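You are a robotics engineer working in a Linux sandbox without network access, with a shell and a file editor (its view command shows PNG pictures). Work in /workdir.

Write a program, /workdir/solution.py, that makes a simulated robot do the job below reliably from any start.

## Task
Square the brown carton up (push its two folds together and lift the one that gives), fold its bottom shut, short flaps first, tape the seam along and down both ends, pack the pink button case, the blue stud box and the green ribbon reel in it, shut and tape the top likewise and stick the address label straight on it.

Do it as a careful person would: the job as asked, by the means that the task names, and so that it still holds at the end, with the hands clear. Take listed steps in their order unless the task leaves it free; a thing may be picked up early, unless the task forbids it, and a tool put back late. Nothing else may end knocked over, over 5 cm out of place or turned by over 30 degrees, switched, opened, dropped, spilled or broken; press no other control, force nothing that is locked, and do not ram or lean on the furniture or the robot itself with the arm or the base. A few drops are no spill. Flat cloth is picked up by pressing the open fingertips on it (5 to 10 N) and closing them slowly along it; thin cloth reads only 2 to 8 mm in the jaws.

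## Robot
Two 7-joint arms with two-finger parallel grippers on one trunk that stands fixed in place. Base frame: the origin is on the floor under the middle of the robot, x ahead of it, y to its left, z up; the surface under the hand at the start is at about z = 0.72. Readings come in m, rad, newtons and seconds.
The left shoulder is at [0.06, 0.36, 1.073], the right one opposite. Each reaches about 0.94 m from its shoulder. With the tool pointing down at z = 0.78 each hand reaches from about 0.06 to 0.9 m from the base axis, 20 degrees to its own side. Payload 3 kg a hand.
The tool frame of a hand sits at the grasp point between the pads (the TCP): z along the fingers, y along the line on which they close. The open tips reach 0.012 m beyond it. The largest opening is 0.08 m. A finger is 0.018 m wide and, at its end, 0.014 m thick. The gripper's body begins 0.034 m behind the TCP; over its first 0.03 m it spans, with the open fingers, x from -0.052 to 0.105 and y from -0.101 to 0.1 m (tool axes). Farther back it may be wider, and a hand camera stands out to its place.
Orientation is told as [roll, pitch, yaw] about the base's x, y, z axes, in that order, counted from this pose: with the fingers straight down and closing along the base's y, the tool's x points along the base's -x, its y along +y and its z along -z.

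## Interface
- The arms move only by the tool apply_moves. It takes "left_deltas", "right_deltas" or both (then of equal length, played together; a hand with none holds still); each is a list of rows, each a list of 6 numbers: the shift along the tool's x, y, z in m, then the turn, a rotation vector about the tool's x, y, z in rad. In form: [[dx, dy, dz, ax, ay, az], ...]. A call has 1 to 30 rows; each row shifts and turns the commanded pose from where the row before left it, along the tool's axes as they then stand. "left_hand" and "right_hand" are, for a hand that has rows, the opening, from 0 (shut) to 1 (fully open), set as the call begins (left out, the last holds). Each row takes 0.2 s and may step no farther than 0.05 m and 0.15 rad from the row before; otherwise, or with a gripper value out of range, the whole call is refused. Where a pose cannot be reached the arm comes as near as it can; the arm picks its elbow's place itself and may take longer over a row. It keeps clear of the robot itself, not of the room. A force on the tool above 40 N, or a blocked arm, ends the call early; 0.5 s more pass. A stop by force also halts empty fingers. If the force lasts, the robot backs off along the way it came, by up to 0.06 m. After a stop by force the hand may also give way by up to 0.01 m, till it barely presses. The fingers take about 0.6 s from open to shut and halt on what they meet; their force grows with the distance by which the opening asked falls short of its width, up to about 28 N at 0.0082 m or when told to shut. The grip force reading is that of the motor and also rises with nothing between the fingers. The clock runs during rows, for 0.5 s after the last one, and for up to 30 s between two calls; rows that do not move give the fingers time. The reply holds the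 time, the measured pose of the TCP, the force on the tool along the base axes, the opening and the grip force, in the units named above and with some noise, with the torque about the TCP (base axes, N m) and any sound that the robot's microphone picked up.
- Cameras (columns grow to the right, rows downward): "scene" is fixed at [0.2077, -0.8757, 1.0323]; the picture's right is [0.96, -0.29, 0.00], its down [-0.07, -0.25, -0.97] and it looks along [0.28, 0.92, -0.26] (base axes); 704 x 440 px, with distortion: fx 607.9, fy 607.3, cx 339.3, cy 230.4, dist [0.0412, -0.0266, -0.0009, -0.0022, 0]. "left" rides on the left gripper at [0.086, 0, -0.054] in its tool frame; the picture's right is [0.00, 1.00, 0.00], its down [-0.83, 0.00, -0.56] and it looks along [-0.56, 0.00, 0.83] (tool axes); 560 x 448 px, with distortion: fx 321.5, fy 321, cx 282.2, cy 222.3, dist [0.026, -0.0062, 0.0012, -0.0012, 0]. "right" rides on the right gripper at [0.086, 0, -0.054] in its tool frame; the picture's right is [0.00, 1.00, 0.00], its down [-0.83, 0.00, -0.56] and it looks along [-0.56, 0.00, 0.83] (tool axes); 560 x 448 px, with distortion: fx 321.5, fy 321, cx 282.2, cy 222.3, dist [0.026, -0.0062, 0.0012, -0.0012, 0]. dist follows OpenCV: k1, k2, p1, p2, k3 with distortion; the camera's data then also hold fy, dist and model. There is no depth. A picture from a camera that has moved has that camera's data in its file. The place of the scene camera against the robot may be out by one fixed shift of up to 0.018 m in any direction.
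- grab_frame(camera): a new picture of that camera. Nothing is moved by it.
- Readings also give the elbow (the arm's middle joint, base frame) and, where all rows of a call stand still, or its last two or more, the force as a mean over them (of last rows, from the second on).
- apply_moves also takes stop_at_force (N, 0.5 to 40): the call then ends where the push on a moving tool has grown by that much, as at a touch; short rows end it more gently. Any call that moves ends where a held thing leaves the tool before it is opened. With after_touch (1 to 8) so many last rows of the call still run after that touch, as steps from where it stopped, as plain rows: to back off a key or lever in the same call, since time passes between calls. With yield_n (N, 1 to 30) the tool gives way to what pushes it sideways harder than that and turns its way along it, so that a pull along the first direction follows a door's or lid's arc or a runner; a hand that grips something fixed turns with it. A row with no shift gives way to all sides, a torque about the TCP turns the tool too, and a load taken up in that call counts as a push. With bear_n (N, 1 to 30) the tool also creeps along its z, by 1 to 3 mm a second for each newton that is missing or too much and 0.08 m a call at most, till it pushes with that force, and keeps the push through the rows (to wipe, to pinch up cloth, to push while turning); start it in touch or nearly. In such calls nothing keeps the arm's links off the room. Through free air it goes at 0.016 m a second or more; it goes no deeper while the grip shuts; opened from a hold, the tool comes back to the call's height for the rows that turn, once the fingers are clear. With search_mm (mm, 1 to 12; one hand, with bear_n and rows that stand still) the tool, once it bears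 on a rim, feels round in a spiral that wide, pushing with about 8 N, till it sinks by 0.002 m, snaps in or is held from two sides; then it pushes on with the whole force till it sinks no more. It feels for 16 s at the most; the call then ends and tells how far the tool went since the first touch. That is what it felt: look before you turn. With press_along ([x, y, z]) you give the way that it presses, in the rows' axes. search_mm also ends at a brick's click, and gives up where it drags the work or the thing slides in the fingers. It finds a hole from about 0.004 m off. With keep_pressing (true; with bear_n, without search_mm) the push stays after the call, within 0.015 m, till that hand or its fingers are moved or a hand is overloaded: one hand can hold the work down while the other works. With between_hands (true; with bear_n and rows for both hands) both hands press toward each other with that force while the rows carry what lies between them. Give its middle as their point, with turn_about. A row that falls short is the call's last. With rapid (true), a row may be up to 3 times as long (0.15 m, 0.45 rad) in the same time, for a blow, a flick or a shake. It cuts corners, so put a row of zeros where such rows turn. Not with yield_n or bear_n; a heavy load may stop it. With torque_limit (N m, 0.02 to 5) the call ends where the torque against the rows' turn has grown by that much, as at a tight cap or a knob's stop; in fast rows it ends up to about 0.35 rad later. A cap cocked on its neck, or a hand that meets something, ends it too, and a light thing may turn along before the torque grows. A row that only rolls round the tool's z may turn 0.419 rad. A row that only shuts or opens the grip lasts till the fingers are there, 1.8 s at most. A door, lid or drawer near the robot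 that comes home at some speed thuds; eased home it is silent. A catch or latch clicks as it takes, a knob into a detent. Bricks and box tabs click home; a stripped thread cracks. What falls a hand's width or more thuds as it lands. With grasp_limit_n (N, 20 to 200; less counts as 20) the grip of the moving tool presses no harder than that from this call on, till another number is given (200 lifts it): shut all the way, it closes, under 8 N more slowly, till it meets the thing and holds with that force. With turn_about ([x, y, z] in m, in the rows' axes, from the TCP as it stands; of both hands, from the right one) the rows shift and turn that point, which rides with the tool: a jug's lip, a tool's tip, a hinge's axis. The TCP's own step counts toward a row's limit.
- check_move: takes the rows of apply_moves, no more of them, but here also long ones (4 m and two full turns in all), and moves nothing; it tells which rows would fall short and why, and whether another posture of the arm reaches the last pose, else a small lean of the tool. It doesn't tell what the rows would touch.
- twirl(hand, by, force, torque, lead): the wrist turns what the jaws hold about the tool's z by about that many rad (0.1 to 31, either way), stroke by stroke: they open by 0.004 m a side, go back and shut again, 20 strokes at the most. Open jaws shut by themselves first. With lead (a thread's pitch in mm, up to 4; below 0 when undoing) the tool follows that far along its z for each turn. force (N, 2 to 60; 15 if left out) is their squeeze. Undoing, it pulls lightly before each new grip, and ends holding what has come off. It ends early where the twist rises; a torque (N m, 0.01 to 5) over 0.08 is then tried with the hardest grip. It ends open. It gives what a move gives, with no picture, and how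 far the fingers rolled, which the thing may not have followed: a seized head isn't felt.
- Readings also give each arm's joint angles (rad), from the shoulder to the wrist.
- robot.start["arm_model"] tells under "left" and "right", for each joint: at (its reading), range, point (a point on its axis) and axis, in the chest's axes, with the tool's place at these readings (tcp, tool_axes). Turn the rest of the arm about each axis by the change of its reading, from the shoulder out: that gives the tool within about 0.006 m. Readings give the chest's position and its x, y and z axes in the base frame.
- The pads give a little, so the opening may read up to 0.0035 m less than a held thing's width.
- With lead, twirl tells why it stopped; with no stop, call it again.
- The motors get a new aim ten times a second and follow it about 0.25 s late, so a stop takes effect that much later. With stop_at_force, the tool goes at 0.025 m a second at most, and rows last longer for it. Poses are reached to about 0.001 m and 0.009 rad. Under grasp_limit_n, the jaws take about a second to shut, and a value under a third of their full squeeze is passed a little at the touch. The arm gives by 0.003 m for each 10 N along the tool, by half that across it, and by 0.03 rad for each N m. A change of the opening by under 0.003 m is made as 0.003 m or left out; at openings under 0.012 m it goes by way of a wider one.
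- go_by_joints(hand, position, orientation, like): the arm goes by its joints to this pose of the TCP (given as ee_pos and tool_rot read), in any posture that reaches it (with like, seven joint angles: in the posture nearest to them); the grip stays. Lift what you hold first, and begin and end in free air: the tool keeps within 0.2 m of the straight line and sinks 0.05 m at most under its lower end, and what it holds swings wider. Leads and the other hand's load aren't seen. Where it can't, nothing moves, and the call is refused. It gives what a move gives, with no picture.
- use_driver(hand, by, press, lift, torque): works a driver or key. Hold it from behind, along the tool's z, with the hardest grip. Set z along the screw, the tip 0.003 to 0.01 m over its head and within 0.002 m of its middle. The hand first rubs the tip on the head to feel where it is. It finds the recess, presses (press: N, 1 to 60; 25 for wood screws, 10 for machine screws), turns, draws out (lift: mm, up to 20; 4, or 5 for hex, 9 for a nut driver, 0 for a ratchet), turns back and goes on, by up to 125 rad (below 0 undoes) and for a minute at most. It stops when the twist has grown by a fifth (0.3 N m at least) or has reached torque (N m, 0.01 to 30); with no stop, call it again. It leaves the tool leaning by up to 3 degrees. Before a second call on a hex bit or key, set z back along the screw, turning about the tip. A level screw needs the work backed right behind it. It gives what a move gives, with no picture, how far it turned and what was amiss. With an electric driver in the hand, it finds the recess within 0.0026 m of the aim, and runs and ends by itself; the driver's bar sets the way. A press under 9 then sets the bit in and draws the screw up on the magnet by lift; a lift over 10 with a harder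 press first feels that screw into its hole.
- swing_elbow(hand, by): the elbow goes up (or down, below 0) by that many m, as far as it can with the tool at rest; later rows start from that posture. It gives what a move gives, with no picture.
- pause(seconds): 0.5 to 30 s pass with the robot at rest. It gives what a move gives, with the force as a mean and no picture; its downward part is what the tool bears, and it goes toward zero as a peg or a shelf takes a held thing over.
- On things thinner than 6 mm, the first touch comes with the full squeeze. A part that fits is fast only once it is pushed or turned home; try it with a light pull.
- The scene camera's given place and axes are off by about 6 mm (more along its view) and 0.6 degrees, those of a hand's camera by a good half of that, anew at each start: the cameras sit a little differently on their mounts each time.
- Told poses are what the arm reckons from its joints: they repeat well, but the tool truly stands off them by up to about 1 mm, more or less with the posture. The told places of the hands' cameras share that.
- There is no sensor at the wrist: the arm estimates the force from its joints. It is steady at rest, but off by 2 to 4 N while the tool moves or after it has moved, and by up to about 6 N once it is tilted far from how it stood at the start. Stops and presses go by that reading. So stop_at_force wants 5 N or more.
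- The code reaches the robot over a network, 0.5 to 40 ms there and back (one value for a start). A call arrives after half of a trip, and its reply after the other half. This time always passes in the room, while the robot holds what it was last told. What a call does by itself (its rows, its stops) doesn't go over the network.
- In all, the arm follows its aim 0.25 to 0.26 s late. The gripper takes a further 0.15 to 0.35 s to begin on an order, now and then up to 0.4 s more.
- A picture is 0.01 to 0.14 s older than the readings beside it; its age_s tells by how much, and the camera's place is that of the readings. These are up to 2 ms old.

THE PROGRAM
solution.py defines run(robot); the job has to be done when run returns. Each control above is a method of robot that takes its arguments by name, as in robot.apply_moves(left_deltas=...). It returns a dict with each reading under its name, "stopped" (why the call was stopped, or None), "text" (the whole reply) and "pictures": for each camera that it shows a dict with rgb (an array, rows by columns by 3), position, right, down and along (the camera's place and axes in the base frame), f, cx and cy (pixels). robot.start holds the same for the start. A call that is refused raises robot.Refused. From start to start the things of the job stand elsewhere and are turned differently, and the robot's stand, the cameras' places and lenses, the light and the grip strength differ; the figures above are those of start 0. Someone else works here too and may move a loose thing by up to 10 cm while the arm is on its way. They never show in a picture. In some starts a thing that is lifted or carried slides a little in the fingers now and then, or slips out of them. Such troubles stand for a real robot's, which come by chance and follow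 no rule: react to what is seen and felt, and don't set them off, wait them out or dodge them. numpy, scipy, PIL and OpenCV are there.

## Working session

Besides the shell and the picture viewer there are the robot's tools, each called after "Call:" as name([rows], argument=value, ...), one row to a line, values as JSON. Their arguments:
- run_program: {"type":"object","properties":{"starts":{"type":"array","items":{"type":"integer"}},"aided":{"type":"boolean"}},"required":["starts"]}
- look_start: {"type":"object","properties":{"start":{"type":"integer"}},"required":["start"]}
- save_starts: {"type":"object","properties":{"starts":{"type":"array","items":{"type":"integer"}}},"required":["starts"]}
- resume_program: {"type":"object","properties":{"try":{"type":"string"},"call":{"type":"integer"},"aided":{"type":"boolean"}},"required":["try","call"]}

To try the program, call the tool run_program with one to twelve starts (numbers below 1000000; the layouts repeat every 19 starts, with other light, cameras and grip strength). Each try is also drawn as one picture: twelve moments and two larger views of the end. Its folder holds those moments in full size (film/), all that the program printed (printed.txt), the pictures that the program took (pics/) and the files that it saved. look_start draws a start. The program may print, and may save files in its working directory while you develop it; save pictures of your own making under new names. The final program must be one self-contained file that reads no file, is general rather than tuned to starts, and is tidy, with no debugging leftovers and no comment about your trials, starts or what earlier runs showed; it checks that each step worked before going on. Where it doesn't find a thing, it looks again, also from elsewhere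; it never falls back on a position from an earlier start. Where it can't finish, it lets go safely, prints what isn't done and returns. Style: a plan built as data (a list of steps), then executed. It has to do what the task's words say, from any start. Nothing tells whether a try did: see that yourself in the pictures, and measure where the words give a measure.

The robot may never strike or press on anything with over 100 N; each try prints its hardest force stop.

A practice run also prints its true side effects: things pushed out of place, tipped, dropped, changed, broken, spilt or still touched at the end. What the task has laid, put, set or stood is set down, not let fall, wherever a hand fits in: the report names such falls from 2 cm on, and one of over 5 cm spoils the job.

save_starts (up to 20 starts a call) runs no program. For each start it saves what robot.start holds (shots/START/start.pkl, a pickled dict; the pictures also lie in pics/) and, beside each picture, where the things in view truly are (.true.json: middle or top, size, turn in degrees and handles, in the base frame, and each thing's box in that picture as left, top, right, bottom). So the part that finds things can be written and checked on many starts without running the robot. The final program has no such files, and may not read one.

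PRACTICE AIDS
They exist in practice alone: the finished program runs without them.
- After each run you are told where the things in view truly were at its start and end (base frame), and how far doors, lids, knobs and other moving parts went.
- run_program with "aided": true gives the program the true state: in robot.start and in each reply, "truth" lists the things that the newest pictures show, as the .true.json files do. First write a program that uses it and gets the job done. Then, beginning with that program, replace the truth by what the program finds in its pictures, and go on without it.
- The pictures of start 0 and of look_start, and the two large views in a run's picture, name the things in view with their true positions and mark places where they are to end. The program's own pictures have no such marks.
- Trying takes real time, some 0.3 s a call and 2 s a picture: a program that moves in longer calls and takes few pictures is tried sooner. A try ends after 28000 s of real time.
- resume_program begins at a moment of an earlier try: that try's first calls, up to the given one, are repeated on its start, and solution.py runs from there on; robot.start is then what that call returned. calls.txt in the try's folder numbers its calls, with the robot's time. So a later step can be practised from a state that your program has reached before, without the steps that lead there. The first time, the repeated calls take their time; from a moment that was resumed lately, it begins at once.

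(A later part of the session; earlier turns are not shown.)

```bash
cd /workdir; cat src/k_job.py
```

```text
# ---------------------------------------------------------------- the steps of the job

Sight = namedtuple("Sight", "obstacle boxes middle distance views")
Taken = namedtuple("Taken", "name tool gap")
WIDTHS = {"tape gun": HANDLE_WIDTH, "label": 0.0, **{name: 2 * half[1] for name, half in GOODS.items()}}
BOTH_SIDES = [{"left": (tilt, -left), "right": (tilt, right)}
              for tilt, left, right in ((28, 70, 70), (28, 50, 90), (28, 90, 50), (35, 60, 60), (35, 100, 100), (20, 90, 90))]
BOTH_ENDS = [{"left": (tilt, -left), "right": (tilt, right)} for tilt in (48, 40) for left, right in ((90, 70), (70, 50), (100, 90))]


def from_above(*hands):
    return [{hand: (tilt, -SIDE[hand] * heading)} for tilt in (12, 25) for heading in (0, 45, 90, -45, 135) for hand in hands]


SIGHTS = {
    "flat carton": Sight("carton", flat_boxes, lambda frame: carry(frame, (0, -0.07, 0)), 0.38, BOTH_SIDES),
    "squared carton": Sight("carton", tube_boxes, lambda frame: carry(frame, (0, 0, 0.09)), 0.36, BOTH_SIDES),
    "lying carton": Sight("carton", lambda frame: tube_boxes(frame, 0.085), lambda frame: carry(frame, (0, 0, 0.09)), 0.36, BOTH_SIDES),
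    "carton": Sight("carton", standing_boxes, lambda carton: carry(carton.frame, (0, 0, carton.rim)), 0.33, BOTH_SIDES),
    "tape gun": Sight("gun", gun_boxes, lambda frame: carry(frame, (-0.12, 0.04, 0)), 0.33, from_above("right")),
    "label": Sight("feeder", feeder_boxes, lambda frame: frame[:3, 3], 0.24, from_above("left")),
    **{name: Sight(name, functools.partial(goods_boxes, name), lambda frame: frame[:3, 3], 0.27, from_above(*HANDS)) for name in GOODS}}


def frame_of(state):
    return state.frame if isinstance(state, Standing) else state


def same_place(name, first, second):
    return second is not None and apart(frame_of(first), frame_of(second), 0 if name == REEL else 0.04) < 0.008


class Job:
    """What is known of the things, and the steps. A step looks first, checks its outcome and may be done again after trouble."""

    def __init__(self, robot):
        self.rig = Rig(robot)
        self.eyes = Eyes(self.rig)
        self.where, self.unsure, self.taken, self.packed = {}, set(), {}, {}
        self.views, self.attempt = [], 0
        self.places = self.swept = self.gun_rest = self.label_spin = self.label_place = None

    # knowing where things are

    def note(self, name, state):
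        self.where[name] = state
        self.rig.obstacles[SIGHTS[name].obstacle] = SIGHTS[name].boxes(state)

    def loose_goods(self):
        return [name for name in GOODS if name in self.rig.obstacles]

    def watch(self):
        """Notices those of the goods that the last views show to be gone from their places."""
        for name in self.loose_goods():
            if is_gone(name, self.views, self.where[name], self.rig.boxes((name, "table"))):
                self.unsure.add(name)

    def identify(self, guesses):
        """Looks which of the guesses, {name: state}, holds; from other sides and all over the table if none is made out."""
        name, guess = next(iter(guesses.items()))
        sight, self.views, state = SIGHTS[name], [], None
        self.note(name, guess)
        for attempt, factor in enumerate((1, 1.3, 1.15)):
            self.views += self.eyes.look(sight.middle(guess), sight.distance * factor, sight.views[attempt:])
            (_, state), name = max(((recognise(each, self.views, guesses[each]), each) for each in guesses), key=lambda pair: pair[0][0])
            if state is not None:
                break
        if state is None and name in SIGNS:
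            state = discover(name, self.eyes.sweep(6), self.eyes.table)
        require(state is not None, f"the {name} is not to be seen")
        self.note(name, state)
        self.watch()
        self.unsure.discard(name)
        return name

    def locate(self, name, expected=None):
        self.identify({name: self.where[name] if expected is None else expected})
        return self.where[name]

    def known(self, name):
        return self.locate(name) if name in self.unsure else self.where[name]

    # going to things, taking them and letting go

    def approach(self, name, motions):
        """Plays the first leg of a motion toward a thing and looks from there; if it is not as thought, begins anew."""
        trusted = False
        for _ in range(4):
            state = self.known(name)
            motion = self.rig.prepare(motions(state))
            self.rig.play(motion.legs[:1])
            if trusted or same_place(name, state, recognise(name, [*map(self.eyes.view, paths_of(motion.legs))], state)[1]):
                return motion._replace(legs=motion.legs[1:])
            self.rig.play([Leg(motion.legs[0].poses[::-1])])
            trusted = same_place(name, state, self.locate(name))
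        raise Trouble(f"the {name} doesn't stay in its place")

    def handle(self, name, legs):
        """Plays legs in which a thing may be taken or let go, and checks that it is between the fingers meanwhile."""
        rig = self.rig
        for leg in legs:
            hand = next(iter(leg.poses[-1]))
            opening = rig.gap(hand)
            rig.play([leg])
            if leg.gap:
                self.released(hand)
            elif name in WIDTHS and (leg.gap == 0 or hand in self.taken):
                require(abs(rig.gap(hand) - WIDTHS[name]) < 0.004, f"the {name} is not between the fingers")
                self.taken.setdefault(hand, Taken(name, rig.aim[hand], opening))

    def act(self, name, motions):
        motion = self.approach(name, motions)
        self.handle(name, motion.legs)
        return motion

    def lift(self, name, motions, balls):
        """Takes a thing off the table, by a motion whose note names the hand and the grip."""
        hand, grip = self.act(name, motions).note
        self.rig.load[hand] = held(balls, grip)
        del self.rig.obstacles[SIGHTS[name].obstacle]
        return hand, grip

    def set_down(self, name, motions):
        motion = self.rig.prepare(motions)
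        self.handle(name, motion.legs)
        return motion.note

    def released(self, hand):
        self.taken.pop(hand, None)
        self.rig.load[hand] = NOTHING

    def recover(self):
        """After trouble: the hands leave the work, what they hold is put back, and no place is trusted any more."""
        rig = self.rig
        self.unsure = set(self.where)
        for hand, (name, _, _) in list(self.taken.items()):
            self.note(name, self.where[name])
            if rig.gap(hand) < WIDTHS[name] / 2:
                self.released(hand)
        rig.back_off(holding=self.taken)
        for hand, (name, tool, gap) in list(self.taken.items()):
            rig.perform(put_back_motions(hand, tool, gap, SIGHTS[name].obstacle))
            self.released(hand)

    # making room

    def survey(self):
        for name, state in self.eyes.survey(30 * self.attempt).items():
            self.note(name, state)
        self.gun_rest = self.where["tape gun"]
        self.places, self.swept = Planner(self.rig).places(*(self.where[name] for name in ("flat carton", "tape gun", "label")))

    def grip_room(self, name, frame):
        return self.rig.choose(pick_motions(name, frame), enough=0.012)[0]

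    def later_room(self, name, frame):
        """The room for taking one of the goods when its turn has come."""
        others = {key: self.rig.obstacles[key] for key in self.loose_goods()[self.loose_goods().index(name) + 1:]}
        return Planner(self.rig).access(name, frame, self.places.work, others)

    def shifts(self, name, start, end, carried):
        """The ways to bring one of the goods to another place: carried just over what lies between, or slid."""
        way = surface_points(sweep_boxes(lambda frame: goods_boxes(name, frame), start, end, 15), 0.01)
        around = self.rig.boxes((name, "table"))
        needed = min(0.012, box_gap(surface_points(goods_boxes(name, start), 0.01), around) - 0.002)
        free = [lift for lift in (0, 0.025, 0.05, 0.1)[:None if carried else 1] if box_gap(way + (0, 0, lift, 0), around) > needed]
        if free and carried:
            yield from transfer_motions(name, start, end, max(free[0], 0.025))
        if 0 in free:
            yield from slide_motions(name, start, end)

    def relocate(self, name, swept, room_at):
        """Brings one of the goods to the nearest place outside the swept room where it can be taken; tells whether there was one."""
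        start, carried = self.where[name], self.grip_room(name, self.where[name]) > 0.006
        crowd = [box for key in (*self.loose_goods(), "carton") if key != name for box in self.rig.obstacles[key]]
        spots = (spot for spot in Planner(self.rig).free_spots(name, start, swept, crowd) if any(self.shifts(name, start, spot, carried)))
        for spot in itertools.islice(spots, 60):
            if room_at(name, spot) > 0.011 and self.rig.choose(self.shifts(name, start, spot, carried), enough=0.012)[0] > 0.006:
                self.act(name, lambda frame: self.shifts(name, frame, spot, carried))
                self.locate(name, spot)
                return True
        return False

    def loosen(self, name):
        """Slides one of the goods out from where a hand has no room to take it; tells whether it did."""
        return self.grip_room(name, self.known(name)) < 0.007 and self.relocate(name, np.zeros((1, 4)), self.grip_room)

    def make_room(self):
        """Moves those of the goods that are in the way or will be hard to get at, in an order in which that can be done."""
        for _ in range(3 * len(GOODS)):
            frames = {name: self.known(name) for name in self.loose_goods()}
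            awkward = [name for name, frame in frames.items()
                       if box_gap(self.swept, goods_boxes(name, frame)) < 0.01 or self.later_room(name, frame) < 0.008]
            if not any(self.relocate(name, self.swept, self.later_room) for name in awkward) and not any(map(self.loosen, awkward)):
                break

    def keep_room(self):
        if self.unsure.intersection(self.loose_goods()) and not self.taken:
            self.make_room()

    # the carton

    def reshape(self, before, after, expected, action):
        """Brings the carton from one form into the next, unless an earlier attempt has done so after all."""
        guesses = {before: self.where[before], after: expected}
        if not self.attempt or self.identify(guesses) == before:
            action()
            require(self.identify({after: expected, before: self.where[before]}) == after, "the carton is as it was")

    def drag(self):
        for _ in range(3):
            if apart(self.locate("flat carton"), self.places.flat) < 0.008:
                return
            self.act("flat carton", lambda frame: drag_motions(frame, self.places.flat))
            self.note("flat carton", self.places.flat)

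    def open_up(self):
        rig = self.rig
        if self.attempt:
            self.drag()
        legs = self.approach("flat carton", square_motions).legs
        flat, over = self.where["flat carton"], len(legs) - 1 - len(OVER_THE_TOP)
        rig.play(legs[:3])
        require((rig.force("left") - rig.force("right")) @ flat[:3, 1] > 5, "the fold has slipped from the fingers")
        rig.play(legs[3:over])
        relief = 0.0
        for angle, leg in zip(OVER_THE_TOP, legs[over:]):
            outward = flat[:3, :3] @ vec(0, -cos(angle), sin(angle))
            relief += np.clip(0.7 * (rig.give("right") @ outward - 0.0045), -0.002, 0.005)
            rig.play([leg._replace(poses=[{"right": shift(*relief * outward) @ leg.poses[0]["right"]}])])
        rig.wait(6)
        rig.play(legs[-1:])

    def square(self):
        self.reshape("flat carton", "squared carton", self.where["flat carton"] @ SQUARED, self.open_up)

    def stand(self):
        self.reshape("squared carton", "carton", Standing(self.places.work, BOTTOM_UP, 0, 0),
                     lambda: self.act("squared carton", lambda frame: stand_motions(frame, self.places.work)))

    def push_to(self, goal):
        self.act("carton", lambda carton: push_motions(carton, goal))
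        require(apart(self.locate("carton", self.where["carton"]._replace(frame=goal)).frame, goal) < 0.025, "the carton didn't go along")

    def fold(self, motions, **flaps):
        """Folds flaps at the work place, to which the carton is first brought back if it has strayed."""
        if apart(self.known("carton").frame, self.places.work) > 0.04:
            self.push_to(self.places.work)
        self.act("carton", motions)
        return self.locate("carton", self.where["carton"]._replace(**flaps))

    def tuck(self):
        require(np.min(self.fold(tuck_motions, short=90).short) > 60, "a short flap stands up")

    def close(self):
        require(np.min(self.fold(close_motions, long=50).long) > 35, "a long flap stands up")

    def spread(self):
        require(np.max(self.fold(spread_motions, long=SPREAD).long) < -35, "a long flap stands in the way")

    def turn_straight(self):
        self.push_to(turned(self.known("carton").frame, self.places.flip))

    def lay(self):
        self.reshape("carton", "lying carton", self.places.flip,
                     lambda: self.act("carton", lambda carton: lay_motions(carton.frame, self.places.flip)))

    def set_upright(self):
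        self.reshape("lying carton", "carton", Standing(self.places.work, UPRIGHT, 0, 0),
                     lambda: self.act("lying carton", lambda frame: raise_motions(frame, self.places.work)))

    # the tape

    def take_gun(self):
        self.known("carton")
        self.locate("tape gun")
        self.lift("tape gun", lambda frame: gun_motions(frame, 0), GUN_BALLS)

    def gun_grip(self, carton):
        """Brings the gun to where the tape begins and sees how it then sits in the hand."""
        rig, sideways = self.rig, turn(X, 90)
        rig.perform(gun_look_motions(carton))
        view, tool = self.eyes.view("left"), rig.measured("right")
        frame = recognise("held gun", [view], tool @ np.linalg.inv(GUN_GRIP) @ sideways, radius=0.03)[1]
        require(frame is not None, "the tape gun doesn't sit right in the hand")
        return sideways @ np.linalg.inv(frame) @ tool

    def tape(self):
        rig = self.rig
        carton = self.where["carton"]._replace(short=90, long=90)
        grip = self.gun_grip(carton)
        rig.sounds.clear()
        rig.perform(tape_start_motions(carton, grip))
        require("rip" in rig.sounds, "the tape doesn't stick")
        self.note("carton", carton)
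        rig.park("left")
        rig.play([Leg(roller_poses(carton, grip, ALONG), 0.004)])
        legs = rig.prepare(tape_end_motions(carton, grip), keep=("right",)).legs
        first, last = len(legs) - 3 - len(CUT), len(legs) - 3
        rig.play(legs[:first])
        for leg in legs[first:last]:
            if "snap" not in rig.sounds:
                rig.play([leg])
        rig.play(legs[last:])
        require("snap" in rig.sounds, "the tape is not cut")

    def return_gun(self):
        if not self.taken:
            if apart(self.locate("tape gun"), self.gun_rest) < 0.025:
                return
            self.take_gun()
        self.set_down("tape gun", gun_motions(self.gun_rest, 0.05))
        require(apart(self.locate("tape gun", self.gun_rest), self.gun_rest) < 0.03, "the tape gun doesn't lie in its place")

    def check_tape(self):
        carton = self.locate("carton")
        shares = tape_shares(self.eyes.look(lid(carton)[:3, 3], 0.36, BOTH_ENDS), carton)
        require(min(shares) > 0.6, "the tape doesn't run along the seam and down both ends")

    # the goods and the label

    def seen_packed(self, name):
        carton = self.locate("carton")
        along = place_inside(name, self.views, carton)
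        if along is not None:
            self.packed[name] = 1 if along > 0 else -1
            self.rig.obstacles.pop(name, None)
        return along is not None

    def pack(self, name):
        if self.attempt and self.seen_packed(name):
            return
        carton = self.known("carton")
        self.loosen(name)
        hand, grip = self.lift(name, lambda frame: pick_motions(name, frame), goods_balls(name))
        ends = [end for end in (1, -1) if name == REEL or end not in self.packed.values()]
        self.set_down(name, pack_motions(name, carton, ends, hand, grip))
        require(self.seen_packed(name), f"the {name} is not in the carton")

    def peel(self):
        self.known("carton")
        self.locate("label")
        self.label_spin = self.act("label", peel_motions).note
        self.rig.load["left"] = LABEL_BALLS
        points = carry(self.where["label"], grid(0.005, (-0.02, 0.05), (-0.03, 0.03)))
        require(tint_shares([self.eyes.view("left")], paper, points).filled(0).mean() < 0.4, "the label is still on the feeder")

    def stick(self):
        self.label_place = self.set_down("label", stick_motions(self.where["carton"], self.label_spin))

    def find_label(self):
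        self.locate("carton")
        label = recognise("stuck label", self.views, self.label_place, radius=0.06)[1]
        require(label is not None, "the label doesn't lie on the lid")
        return label

    def press(self):
        self.rig.perform(press_motions(self.find_label()))
        askew = (yaw_of(self.find_label()) - yaw_of(self.where["carton"].frame) + 45) % 90 - 45
        require(abs(askew) < 8, f"the label is {abs(askew):.0f} degrees askew")

    def clear_hands(self):
        self.rig.park(*HANDS)


# ---------------------------------------------------------------- the plan and its execution

Step = namedtuple("Step", "title action arguments back", defaults=((), 0))
ATTEMPTS = 4


def sealing(side):
    return [Step(f"fold the short {side} flaps in", Job.tuck),
            Step(f"fold the long {side} flaps down", Job.close),
            Step("take the tape gun", Job.take_gun),
            Step(f"tape the {side}", Job.tape, back=1),
            Step("put the tape gun back", Job.return_gun),
            Step(f"check the {side} tape", Job.check_tape, back=3)]


PLAN = [
    Step("look the table over", Job.survey),
    Step("move the goods out of the way", Job.make_room),
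    Step("slide the flat carton to where there is room", Job.drag),
    Step("square the carton up", Job.square),
    Step("stand it bottom up", Job.stand),
    *sealing("bottom"),
    Step("set the carton straight", Job.turn_straight),
    Step("lay it on its side", Job.lay),
    Step("stand it upright", Job.set_upright),
    Step("spread the long top flaps", Job.spread),
    *(Step(f"pack the {name}", Job.pack, (name,)) for name in GOODS),
    *sealing("top"),
    Step("peel the label off", Job.peel),
    Step("lay the label on the carton", Job.stick, back=1),
    Step("press the label down", Job.press),
    Step("take the hands away", Job.clear_hands)]


def tried(title, action, *arguments):
    try:
        action(*arguments)
    except Trouble as trouble:
        print(f"Could not {title}: {trouble}")
        return False
    return True


def execute(job, plan):
    """Does the steps in their order. After trouble it takes up again as many steps back as the failed one says."""
    index, failures = 0, [0] * len(plan)
    while index < len(plan) and failures[index] < ATTEMPTS:
        step, job.attempt = plan[index], failures[index]
        if tried(step.title, step.action, job, *step.arguments):
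            index += 1
            tried("keep the goods out of the way", job.keep_room) or tried("let go", job.recover)
        else:
            failures[index] += 1
            tried("let go", job.recover)
            index -= step.back if failures[index] < ATTEMPTS else 0
    if index < len(plan):
        tried("take the hands away", job.clear_hands)
        print("Not done:", "; ".join(step.title for step in plan[index:-1]))
    else:
        print("The carton is packed, taped and labelled.")


def run(robot):
    execute(Job(robot), PLAN)
```

```bash
cd /workdir; cat src/c_rig.py; cat /tmp/tp.py; cat /tmp/sub.py
```

```text
# ---------------------------------------------------------------- obstacles and motion

class Trouble(Exception):
    """A step did not go as it should."""


def require(condition, complaint):
    if not condition:
        raise Trouble(complaint)


Box = namedtuple("Box", "frame half")
Leg = namedtuple("Leg", "poses step gap hold", defaults=(0.02, None, 0))
Motion = namedtuple("Motion", "legs work note onward", defaults=((), None, {}))
STAND = [Box(shift(-0.1, 0, 0.54), vec(0.27, 0.6, 0.2)), Box(shift(-0.167, 0, 1.2), vec(0.05, 0.05, 0.5)),
         Box(shift(-0.09, 0, 1.55), vec(0.12, 0.06, 0.12))]
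CREEP, GENTLE = 0.0018, 0.006
ROOMY = 0.04
TRAVEL_GAP = 0.028
ARMS_APART = 0.005
ELBOW_LEVER = 0.3
JOINT_WEIGHTS = vec(1, 1, 0.8, 0.8, 0.5, 0.4, 0.2)
REST = vec(-0.2, -0.6, 0, 2.45, 0, 1.29, -0.2)


def box_gap(balls, boxes):
    """Least distance of each set of balls from the boxes."""
    gap = np.full(balls.shape[:-2], 1.0)
    flat = balls.reshape(-1, 4)
    for frame, half in boxes if len(flat) else ():
        beyond = np.abs((flat[:, :3] - frame[:3, 3]) @ frame[:3, :3]).T - half[:, None]
        outside = np.maximum(beyond, 0)
        distance = np.sqrt((outside * outside).sum(0)) + np.minimum(beyond.max(0), 0) - flat[:, 3]
        gap = np.minimum(gap, distance.reshape(balls.shape[:-1]).min(-1))
    return gap


def paths_of(legs):
    """Each hand's poses through the legs; a hand that a pose doesn't name stays where it is."""
    poses = [each for leg in legs for each in leg.poses]
    now = {hand: next(each[hand] for each in poses if hand in each) for hand in HANDS if any(hand in each for each in poses)}
    paths = {hand: [] for hand in now}
    for each in poses:
        now.update(each)
        for hand in now:
            paths[hand].append(now[hand])
    return paths


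def with_lead_in(motion, keep):
    """Where a first pose is too near the shoulder to be taken by the joints, the motion begins farther out."""
    first = {hand: path[0] for hand, path in paths_of(motion.legs).items()}
    entry = dict(first)
    for hand, target in first.items():
        outward = (target @ shift(z=-FLANGE_TO_TCP))[:2, 3] - shoulder(hand)[:2]
        for distance in () if hand in keep else (0, 0.025, 0.05, 0.075):
            entry[hand] = shift(*outward * distance / np.linalg.norm(outward)) @ target
            if len(postures(hand, entry[hand])) >= 30:
                break
        else:
            entry[hand] = target
    return motion._replace(legs=[motion.legs[0]._replace(poses=[entry, first] + motion.legs[0].poses)] + motion.legs[1:])


def merit(first, second, between=1.0):
    return min(first[0], second[0], between, ROOMY) + first[1] + second[1]


class Rig:
    """The robot, with what is known of the room around it."""

    def __init__(self, robot):
        self.robot = robot
        self.reading = dict(robot.start)
        self.aim = {hand: self.measured(hand) for hand in HANDS}
        self.load = {hand: NOTHING for hand in HANDS}
        self.obstacles = {"stand": STAND}
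        self.sounds = []
        self.random = np.random.default_rng(0)

    def call(self, control, **arguments):
        try:
            reply = getattr(self.robot, control)(**arguments)
        except self.robot.Refused as refusal:
            raise Trouble(f"the robot refused {control}: {refusal}") from refusal
        self.reading.update(reply)
        self.sounds += [sound.strip() for sound in str(reply.get("heard", "")).split(",") if sound]
        return reply

    def measured(self, hand):
        axes = Rotation.from_euler("xyz", self.reading[hand + "_tool_rot"]).as_matrix()
        return pose(self.reading[hand + "_ee_pos"], axes) @ DOWN

    def joints(self, hand):
        return vec(*self.reading[hand + "_joint angles"])

    def force(self, hand):
        return vec(*self.reading[hand + "_wrist_force"])

    def give(self, hand):
        """How far a hand is pushed off its aim."""
        return (self.measured(hand) - self.aim[hand])[:3, 3]

    def gap(self, hand):
        return self.reading[hand + "_finger_gap"]

    def wait(self, seconds):
        self.call("pause", seconds=seconds)

    def move(self, paths, gap=None, step=0.035, bumps=2):
        """Plays tool paths, {hand: [pose, ...]}. Where a slow one is stopped at a touch, it creeps on from there."""
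        steps = subdivide(self.aim, paths, step, min(0.12, 0.03 + 5 * step))
        for first in range(0, max(map(len, steps.values())), 30):
            parts, arguments = {hand: poses[first:first + 30] for hand, poses in steps.items()}, {}
            for hand, part in parts.items():
                arguments[hand + "_deltas"] = [difference(a, b).tolist() for a, b in zip([self.aim[hand]] + part, part)]
                if gap is not None:
                    arguments[hand + "_hand"] = gap / FULL_GAP
            reply = self.call("apply_moves", **arguments)
            if reply["stopped"] or "out of reach" in reply["text"]:
                self.aim = {hand: self.measured(hand) for hand in HANDS}
                require(bumps and step <= GENTLE and "force" in str(reply["stopped"]), reply["stopped"] or "a pose was out of reach")
                row = first + np.argmin(sum(vec(*(apart(self.aim[hand], each) for each in part)) for hand, part in parts.items()))
                self.move({hand: poses[row:row + 3] for hand, poses in steps.items()}, gap, CREEP, 0)
                self.move({hand: poses[row + 3:] or poses[-1:] for hand, poses in steps.items()}, gap, step, bumps - 1)
                return
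            self.aim.update({hand: part[-1] for hand, part in parts.items()})

    def boxes(self, without=()):
        return [box for name, boxes in self.obstacles.items() if name not in without for box in boxes]

    def balls(self, hand, joints=None, gap=None):
        fingers = finger_balls(self.gap(hand) if gap is None else gap)
        return arm_balls(hand, self.joints(hand) if joints is None else joints, np.vstack([fingers, self.load[hand]]))

    def tool_gap(self, balls, work=()):
        """Distance of a hand's balls from the room. At work, the hand may touch the work and its fingers the table."""
        body = len(HAND_BALLS)
        return np.minimum(box_gap(balls[..., :body, :], self.boxes(work)),
                          box_gap(balls[..., body:, :], self.boxes((*work, "table") if work else ())))

    def widest(self, hand, motion):
        gaps = [leg.gap for leg in motion.legs if leg.gap is not None and hand in leg.poses[-1]]
        return max(gaps, default=self.gap(hand))

    def hand_balls(self, motion):
        """The balls of each hand alone along a motion."""
        for hand, path in paths_of(motion.legs).items():
            poses = np.array(subdivide({hand: path[0]}, {hand: path + motion.onward.get(hand, [])}, 0.02, 0.15)[hand])
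            balls = np.vstack([HAND_BALLS, finger_balls(self.widest(hand, motion)), self.load[hand]])
            yield placed_balls(poses[:, :3, 3], poses[:, :3, :3], balls)

    def hand_gap(self, motion):
        """Distance of the hands alone from the room: a quick test before the arms are planned."""
        return min(self.tool_gap(balls, motion.work).min() for balls in self.hand_balls(motion))

    def sweeps(self, hand, first, steps, gap, work):
        """Follows a path from each first posture; gives (clearance, ease, posture, balls on the way), the best first."""
        found = []
        for joints in follow(hand, first, steps):
            balls = self.balls(hand, joints, gap)
            if not found:
                hand_room = min(self.tool_gap(balls[:, ARM_BALLS:], work).min(),
                                box_gap(balls[:, WRIST_BALLS:ARM_BALLS], self.boxes(work)).min())
            room = min(hand_room, box_gap(balls[:, BASE_BALLS:WRIST_BALLS], self.boxes()).min(), own_gap(balls).min())
            room = min(room, ELBOW_LEVER * (JOINT_HIGH[3] - joints[:, 3].max()) - 0.004)
            margin, swing = joint_margin(joints).min(), np.abs(np.diff(joints, axis=0)).max()
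            ease = (0.03 * min(margin, 0.4) + 0.1 * min(margin, 0.1) - 0.02 * max(swing - 0.4, 0)
                    - 0.001 * np.abs(joints[0] - self.joints(hand)).sum())
            found.append((room, ease, joints[0], balls))
        return sorted(found, key=lambda sweep: -min(sweep[0], ROOMY) - sweep[1])

    def rate(self, motion, keep=()):
        """The clearance that a motion leaves, and the best postures to begin it in; a hand without a part goes to rest.

        The hands in keep stay in the postures that they have.
        """
        paths = paths_of(motion.legs)
        starts = {hand: self.aim[hand] if hand in keep else path[0] for hand, path in paths.items()}
        steps = subdivide(starts, paths, 0.03, 0.14)
        sweeps = []
        for hand, path in paths.items():
            first = self.joints(hand)[None] if hand in keep else postures(hand, starts[hand])
            onward = subdivide({hand: path[-1]}, {hand: motion.onward.get(hand, path[-1:])}, 0.03, 0.14)[hand]
            first = first[::max(1, len(first) // 16)]
            sweeps.append(self.sweeps(hand, first, steps[hand] + onward, self.widest(hand, motion), motion.work) if len(first) else [])
            if not sweeps[-1]:
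                return -1.0, None
        together = len(steps[hand]) + 1
        hands = (*paths, OTHER[hand])[:2]
        if len(paths) == 1:
            sweeps.append([(1.0, 0.0, REST, self.balls(OTHER[hand], None if OTHER[hand] in keep else REST))])
        best = (-9, None, None)
        for a, b in sorted(itertools.product(*sweeps), key=lambda pair: -merit(*pair)):
            if merit(a, b) <= best[0]:
                break
            between = ball_gap(a[3][:together], b[3][:together]).min() - ARMS_APART
            if merit(a, b, between) > best[0]:
                goals = {hand: sweep[2] for hand, sweep in zip(hands, (a, b)) if hand not in keep}
                best = (merit(a, b, between), min(a[0], b[0], between), goals)
        return best[1:]

    def choose(self, motions, keep=(), enough=ROOMY / 2, tries=10):
        """The first motion that leaves enough room, else the roomiest: (clearance, postures, motion)."""
        motions = list(motions)
        quick = [min(self.hand_gap(motion), enough) for motion in motions]
        best = (-1.0, None, None)
        for index in np.argsort(-np.round(quick, 3), kind="stable")[:tries]:
            if best[0] >= quick[index] - 0.002:
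                break
            motion = with_lead_in(motions[index], keep)
            room, goals = self.rate(motion, keep)
            if room > best[0]:
                best = (room, goals, motion)
        return best

    def clearance(self, hand, joints, others):
        balls = self.balls(hand, joints)
        return np.minimum.reduce([box_gap(balls[:, BASE_BALLS:], self.boxes()), own_gap(balls), ball_gap(balls, others)])

    def route(self, hand, goal, standing, attempts):
        """Joint angles to pass on a clear way to one arm's goal, or None: two random trees are grown till they meet."""
        start, others = standing[hand], self.balls(OTHER[hand], standing[OTHER[hand]])[0]
        ends = np.array([start, goal])
        end_room = self.clearance(hand, ends, others)

        def advance(first, last):
            """The farthest clear point on a straight leg; near a tight end the way may be as tight as that end."""
            leg = np.linspace(first, last, int(np.abs(last - first).max() / 0.04) + 2)
            away = np.abs(leg[:, None] - ends).max(-1)
            needed = np.minimum(TRAVEL_GAP, (end_room - 0.002 + 0.04 * away).min(1))
            blocked = np.flatnonzero(self.clearance(hand, leg, others) < needed)
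            return leg[max(blocked[0] - 2, 0)] if len(blocked) else last

        def reaches(first, last):
            return advance(first, last) is last

        def grow(tree, target):
            branch = min(tree, key=lambda nodes: np.linalg.norm((nodes[-1] - target) * JOINT_WEIGHTS))
            tree.append(branch + [advance(branch[-1], target)])
            return tree[-1]

        if reaches(start, goal):
            return [goal]
        trees = [[start]], [[goal]]
        for attempt in range(attempts):
            around = (start, goal, REST, (start + goal) / 2)[self.random.integers(4)]
            sample = around + self.random.normal(size=7) * self.random.uniform(0.15, 0.8)
            own = grow(trees[attempt % 2], np.clip(sample, JOINT_LOW + 0.25, JOINT_HIGH - 0.25))
            other = grow(trees[1 - attempt % 2], own[-1])
            if other[-1] is own[-1]:
                way = own + other[-2::-1] if attempt % 2 == 0 else other + own[-2::-1]
                short = [0]
                while short[-1] < len(way) - 1:
                    short.append(next((k for k in range(len(way) - 1, short[-1] + 1, -1) if reaches(way[short[-1]], way[k])),
                                      short[-1] + 1))
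                return [way[k] for k in short[1:]]
        return None

    def travel(self, hand, route):
        """Goes by the joints, in legs short enough to stay on the checked way; by rows where a leg is refused."""
        for end in route:
            legs = np.linspace(self.joints(hand), end, math.ceil(np.abs(end - self.joints(hand)).max()) + 1)[1:]
            for joints in np.clip(legs, JOINT_LOW + 0.2, JOINT_HIGH - 0.2):
                target = tool_pose(hand, joints)
                try:
                    reply = self.call("go_by_joints", hand=hand, position=target[:3, 3].tolist(), like=joints.tolist(),
                                      orientation=Rotation.from_matrix((target @ DOWN)[:3, :3]).as_euler("xyz").tolist())
                except Trouble:
                    self.move({hand: [tool_pose(hand, between) for between in np.linspace(self.joints(hand), joints, 10)[1:]]})
                    continue
                if reply["stopped"]:
                    self.aim = {each: self.measured(each) for each in HANDS}
                    raise Trouble(reply["stopped"])
                self.aim[hand] = target

    def routes(self, order, attempts):
        """A route for each (hand, goal) in the order, or None. No arm goes nearer to the other one than it has to be in the end."""
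        def apart_at(joints):
            return ball_gap(*(self.balls(hand, joints[hand]) for hand in HANDS))[0]

        standing, routes = {hand: self.joints(hand) for hand in HANDS}, []
        needed = min(TRAVEL_GAP, apart_at(standing | dict(order)))
        for hand, goal in order:
            if apart_at(standing | {hand: goal}) < needed:
                return None
            ways = [way for way in (self.route(hand, goal, standing, attempts) for _ in range(3 if attempts else 1)) if way]
            if not ways:
                return None
            routes.append((hand, min(ways, key=lambda way: np.abs(np.diff([standing[hand], *way], axis=0) * JOINT_WEIGHTS).sum())))
            standing[hand] = goal
        return routes

    def take_postures(self, goals):
        """Brings the arms to joint goals one after the other, in an order for which there is a way, a straight one if possible."""
        goals = {hand: goal for hand, goal in goals.items() if goal is not REST or np.abs(self.joints(hand) - REST).max() > 0.2}
        if not goals:
            return
        orders = [list(goals.items()), list(goals.items())[::-1]][:len(goals)]
        orders += [[(hand, REST)] + order for order in orders for hand, _ in order[1:]]
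        routes = next(filter(None, (self.routes(order, attempts) for attempts in (0, 40, 400) for order in orders)), None)
        require(routes, "the arms find no way to their places")
        for hand, route in routes:
            self.travel(hand, route)

    def park(self, *hands):
        self.take_postures({hand: REST for hand in hands})

    def prepare(self, motions, keep=(), least=0.0, **limits):
        """Chooses among motions and brings the hands to the first poses of the chosen one."""
        room, goals, motion = self.choose(motions, keep, **limits)
        if room < least:
            raise Trouble("there is no room for the hands")
        for _ in range(3):
            self.take_postures(goals)
            goals = {hand: joints for hand, joints in goals.items() if np.abs(self.joints(hand) - joints).max() > 0.2}
            if not goals or self.rate(motion, HANDS)[0] > min(room, ROOMY / 2) - 0.005:
                return motion
        raise Trouble("the arms don't take the postures that they need")

    def play(self, legs):
        for leg in legs:
            self.move(paths_of([leg]), leg.gap, leg.step)
            if leg.hold:
                self.wait(leg.hold)

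    def perform(self, motions, **limits):
        motion = self.prepare(motions, **limits)
        self.play(motion.legs)
        return motion

    def back_off(self, holding):
        """The hands leave whatever they touch: one that holds something goes up, an empty one first opens and draws back."""
        self.aim, paths = {hand: self.measured(hand) for hand in HANDS}, {}
        for hand in HANDS:
            if hand in holding:
                paths[hand] = [self.aim[hand], raised(self.aim[hand], 0.1)]
            elif box_gap(self.balls(hand)[:, ARM_BALLS:], self.boxes())[0] < ROOMY:
                self.move({hand: [self.aim[hand]]}, min(self.gap(hand) + 0.014, FULL_GAP))
                paths[hand] = [self.aim[hand] @ shift(z=-0.03), raised(self.aim[hand] @ shift(z=-0.03), 0.08)]
        if paths:
            self.move(paths, step=0.01)

    def picture(self, camera):
        return self.call("grab_frame", camera=camera)["pictures"][camera]
exec(open('/workdir/src/off.py').read())
import re
def tapes(run,k=0):
    log=open('/workdir/runs/%s/log.txt'%run).read(); D=data(run); R=D['reps']
    a=[int(x) for x in re.findall(r'== (?:8|21) @(\d+)',log)][k]; b=min(int(x) for x in re.findall(r'== \d+ @(\d+)',log) if int(x)>a)
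    L=[l for l in D['looks'] if l[1]=='held gun' and a<l[2][0]<b][0]; n0=L[2][0]
    tool=Rig(Fake(R[n0])).measured('right'); grip=turn(X,90)@np.linalg.inv(L[5].frame)@tool
    cl=[l for l in D['looks'] if l[1]=='carton' and l[0]=='find' and l[2][-1]<=a][-1]; est=Standing(cl[5].frame,cl[3].rim,90,90); tru=cl[4]
    t=D['truths'][n0]['red tape gun']
    print(run,'est-true',fm((np.linalg.inv(tru.frame)@est.frame)[:2,3]*1000,1),'%.1f'%yaw_of(np.linalg.inv(tru.frame)@est.frame),'shear %.1f'%cl[5].angles[-1],'grip',fm(difference(GUN_GRIP,grip)*(1000,1000,1000,57,57,57),1),'gunerr',fm((carry(L[5].frame,(-0.1415,0,-0.0505))-t['centre'])@est.frame[:3,:3]*1000,1),'F',R[n0]['right_gripper_force'])
    for n in range(n0,b):
        r=R[n]
        if r['control']=='apply_moves' and np.abs(vec(*r['right_ee_pos'])-R[n-1]['right_ee_pos']).max()>0.002:
            m=Rig(Fake(r)).measured('right'); ro=np.linalg.inv(lid(tru))@m@np.linalg.inv(grip)
            if ro[2,3]<0.02: print('  ',n,'roller',fm(ro[:3,3]*1000,1),'F',fm(vec(*r['right_wrist_force'])@tru.frame[:3,:3],1),'e',fm((m-R[n+1]['aim']['right'])[:3,3]@tru.frame[:3,:3]*1000,1),'LF',fm(r['left_wrist_force'][2],0),(r.get('heard') or '').count('rip'),'snap'*('snap' in (r.get('heard') or '')))
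    cl=[l for l in D['looks'] if l[1]=='carton' and l[0]=='find' and l[2][-1]>b][0]; d=np.linalg.inv(tru.frame)@cl[4].frame; print('   carton moved',fm(d[:2,3]*1000,1),'%.1f'%yaw_of(d))
if __name__=='__main__':
  for run in ('094_start19','094_start41','094_start45','092_start25'): tapes(run)
  tapes('094_start39')
def sub(f, a, b, n=1):
    f = '/workdir/src/' + f; s = open(f).read(); assert s.count(a) == n, (f, a, s.count(a)); open(f, 'w').write(s.replace(a, b))
def between(f, a, b, new):
    f = '/workdir/src/' + f; s = open(f).read(); i = s.index(a); j = s.index(b, i + 1) if b else len(s); open(f, 'w').write(s[:i] + new + s[j:])
```

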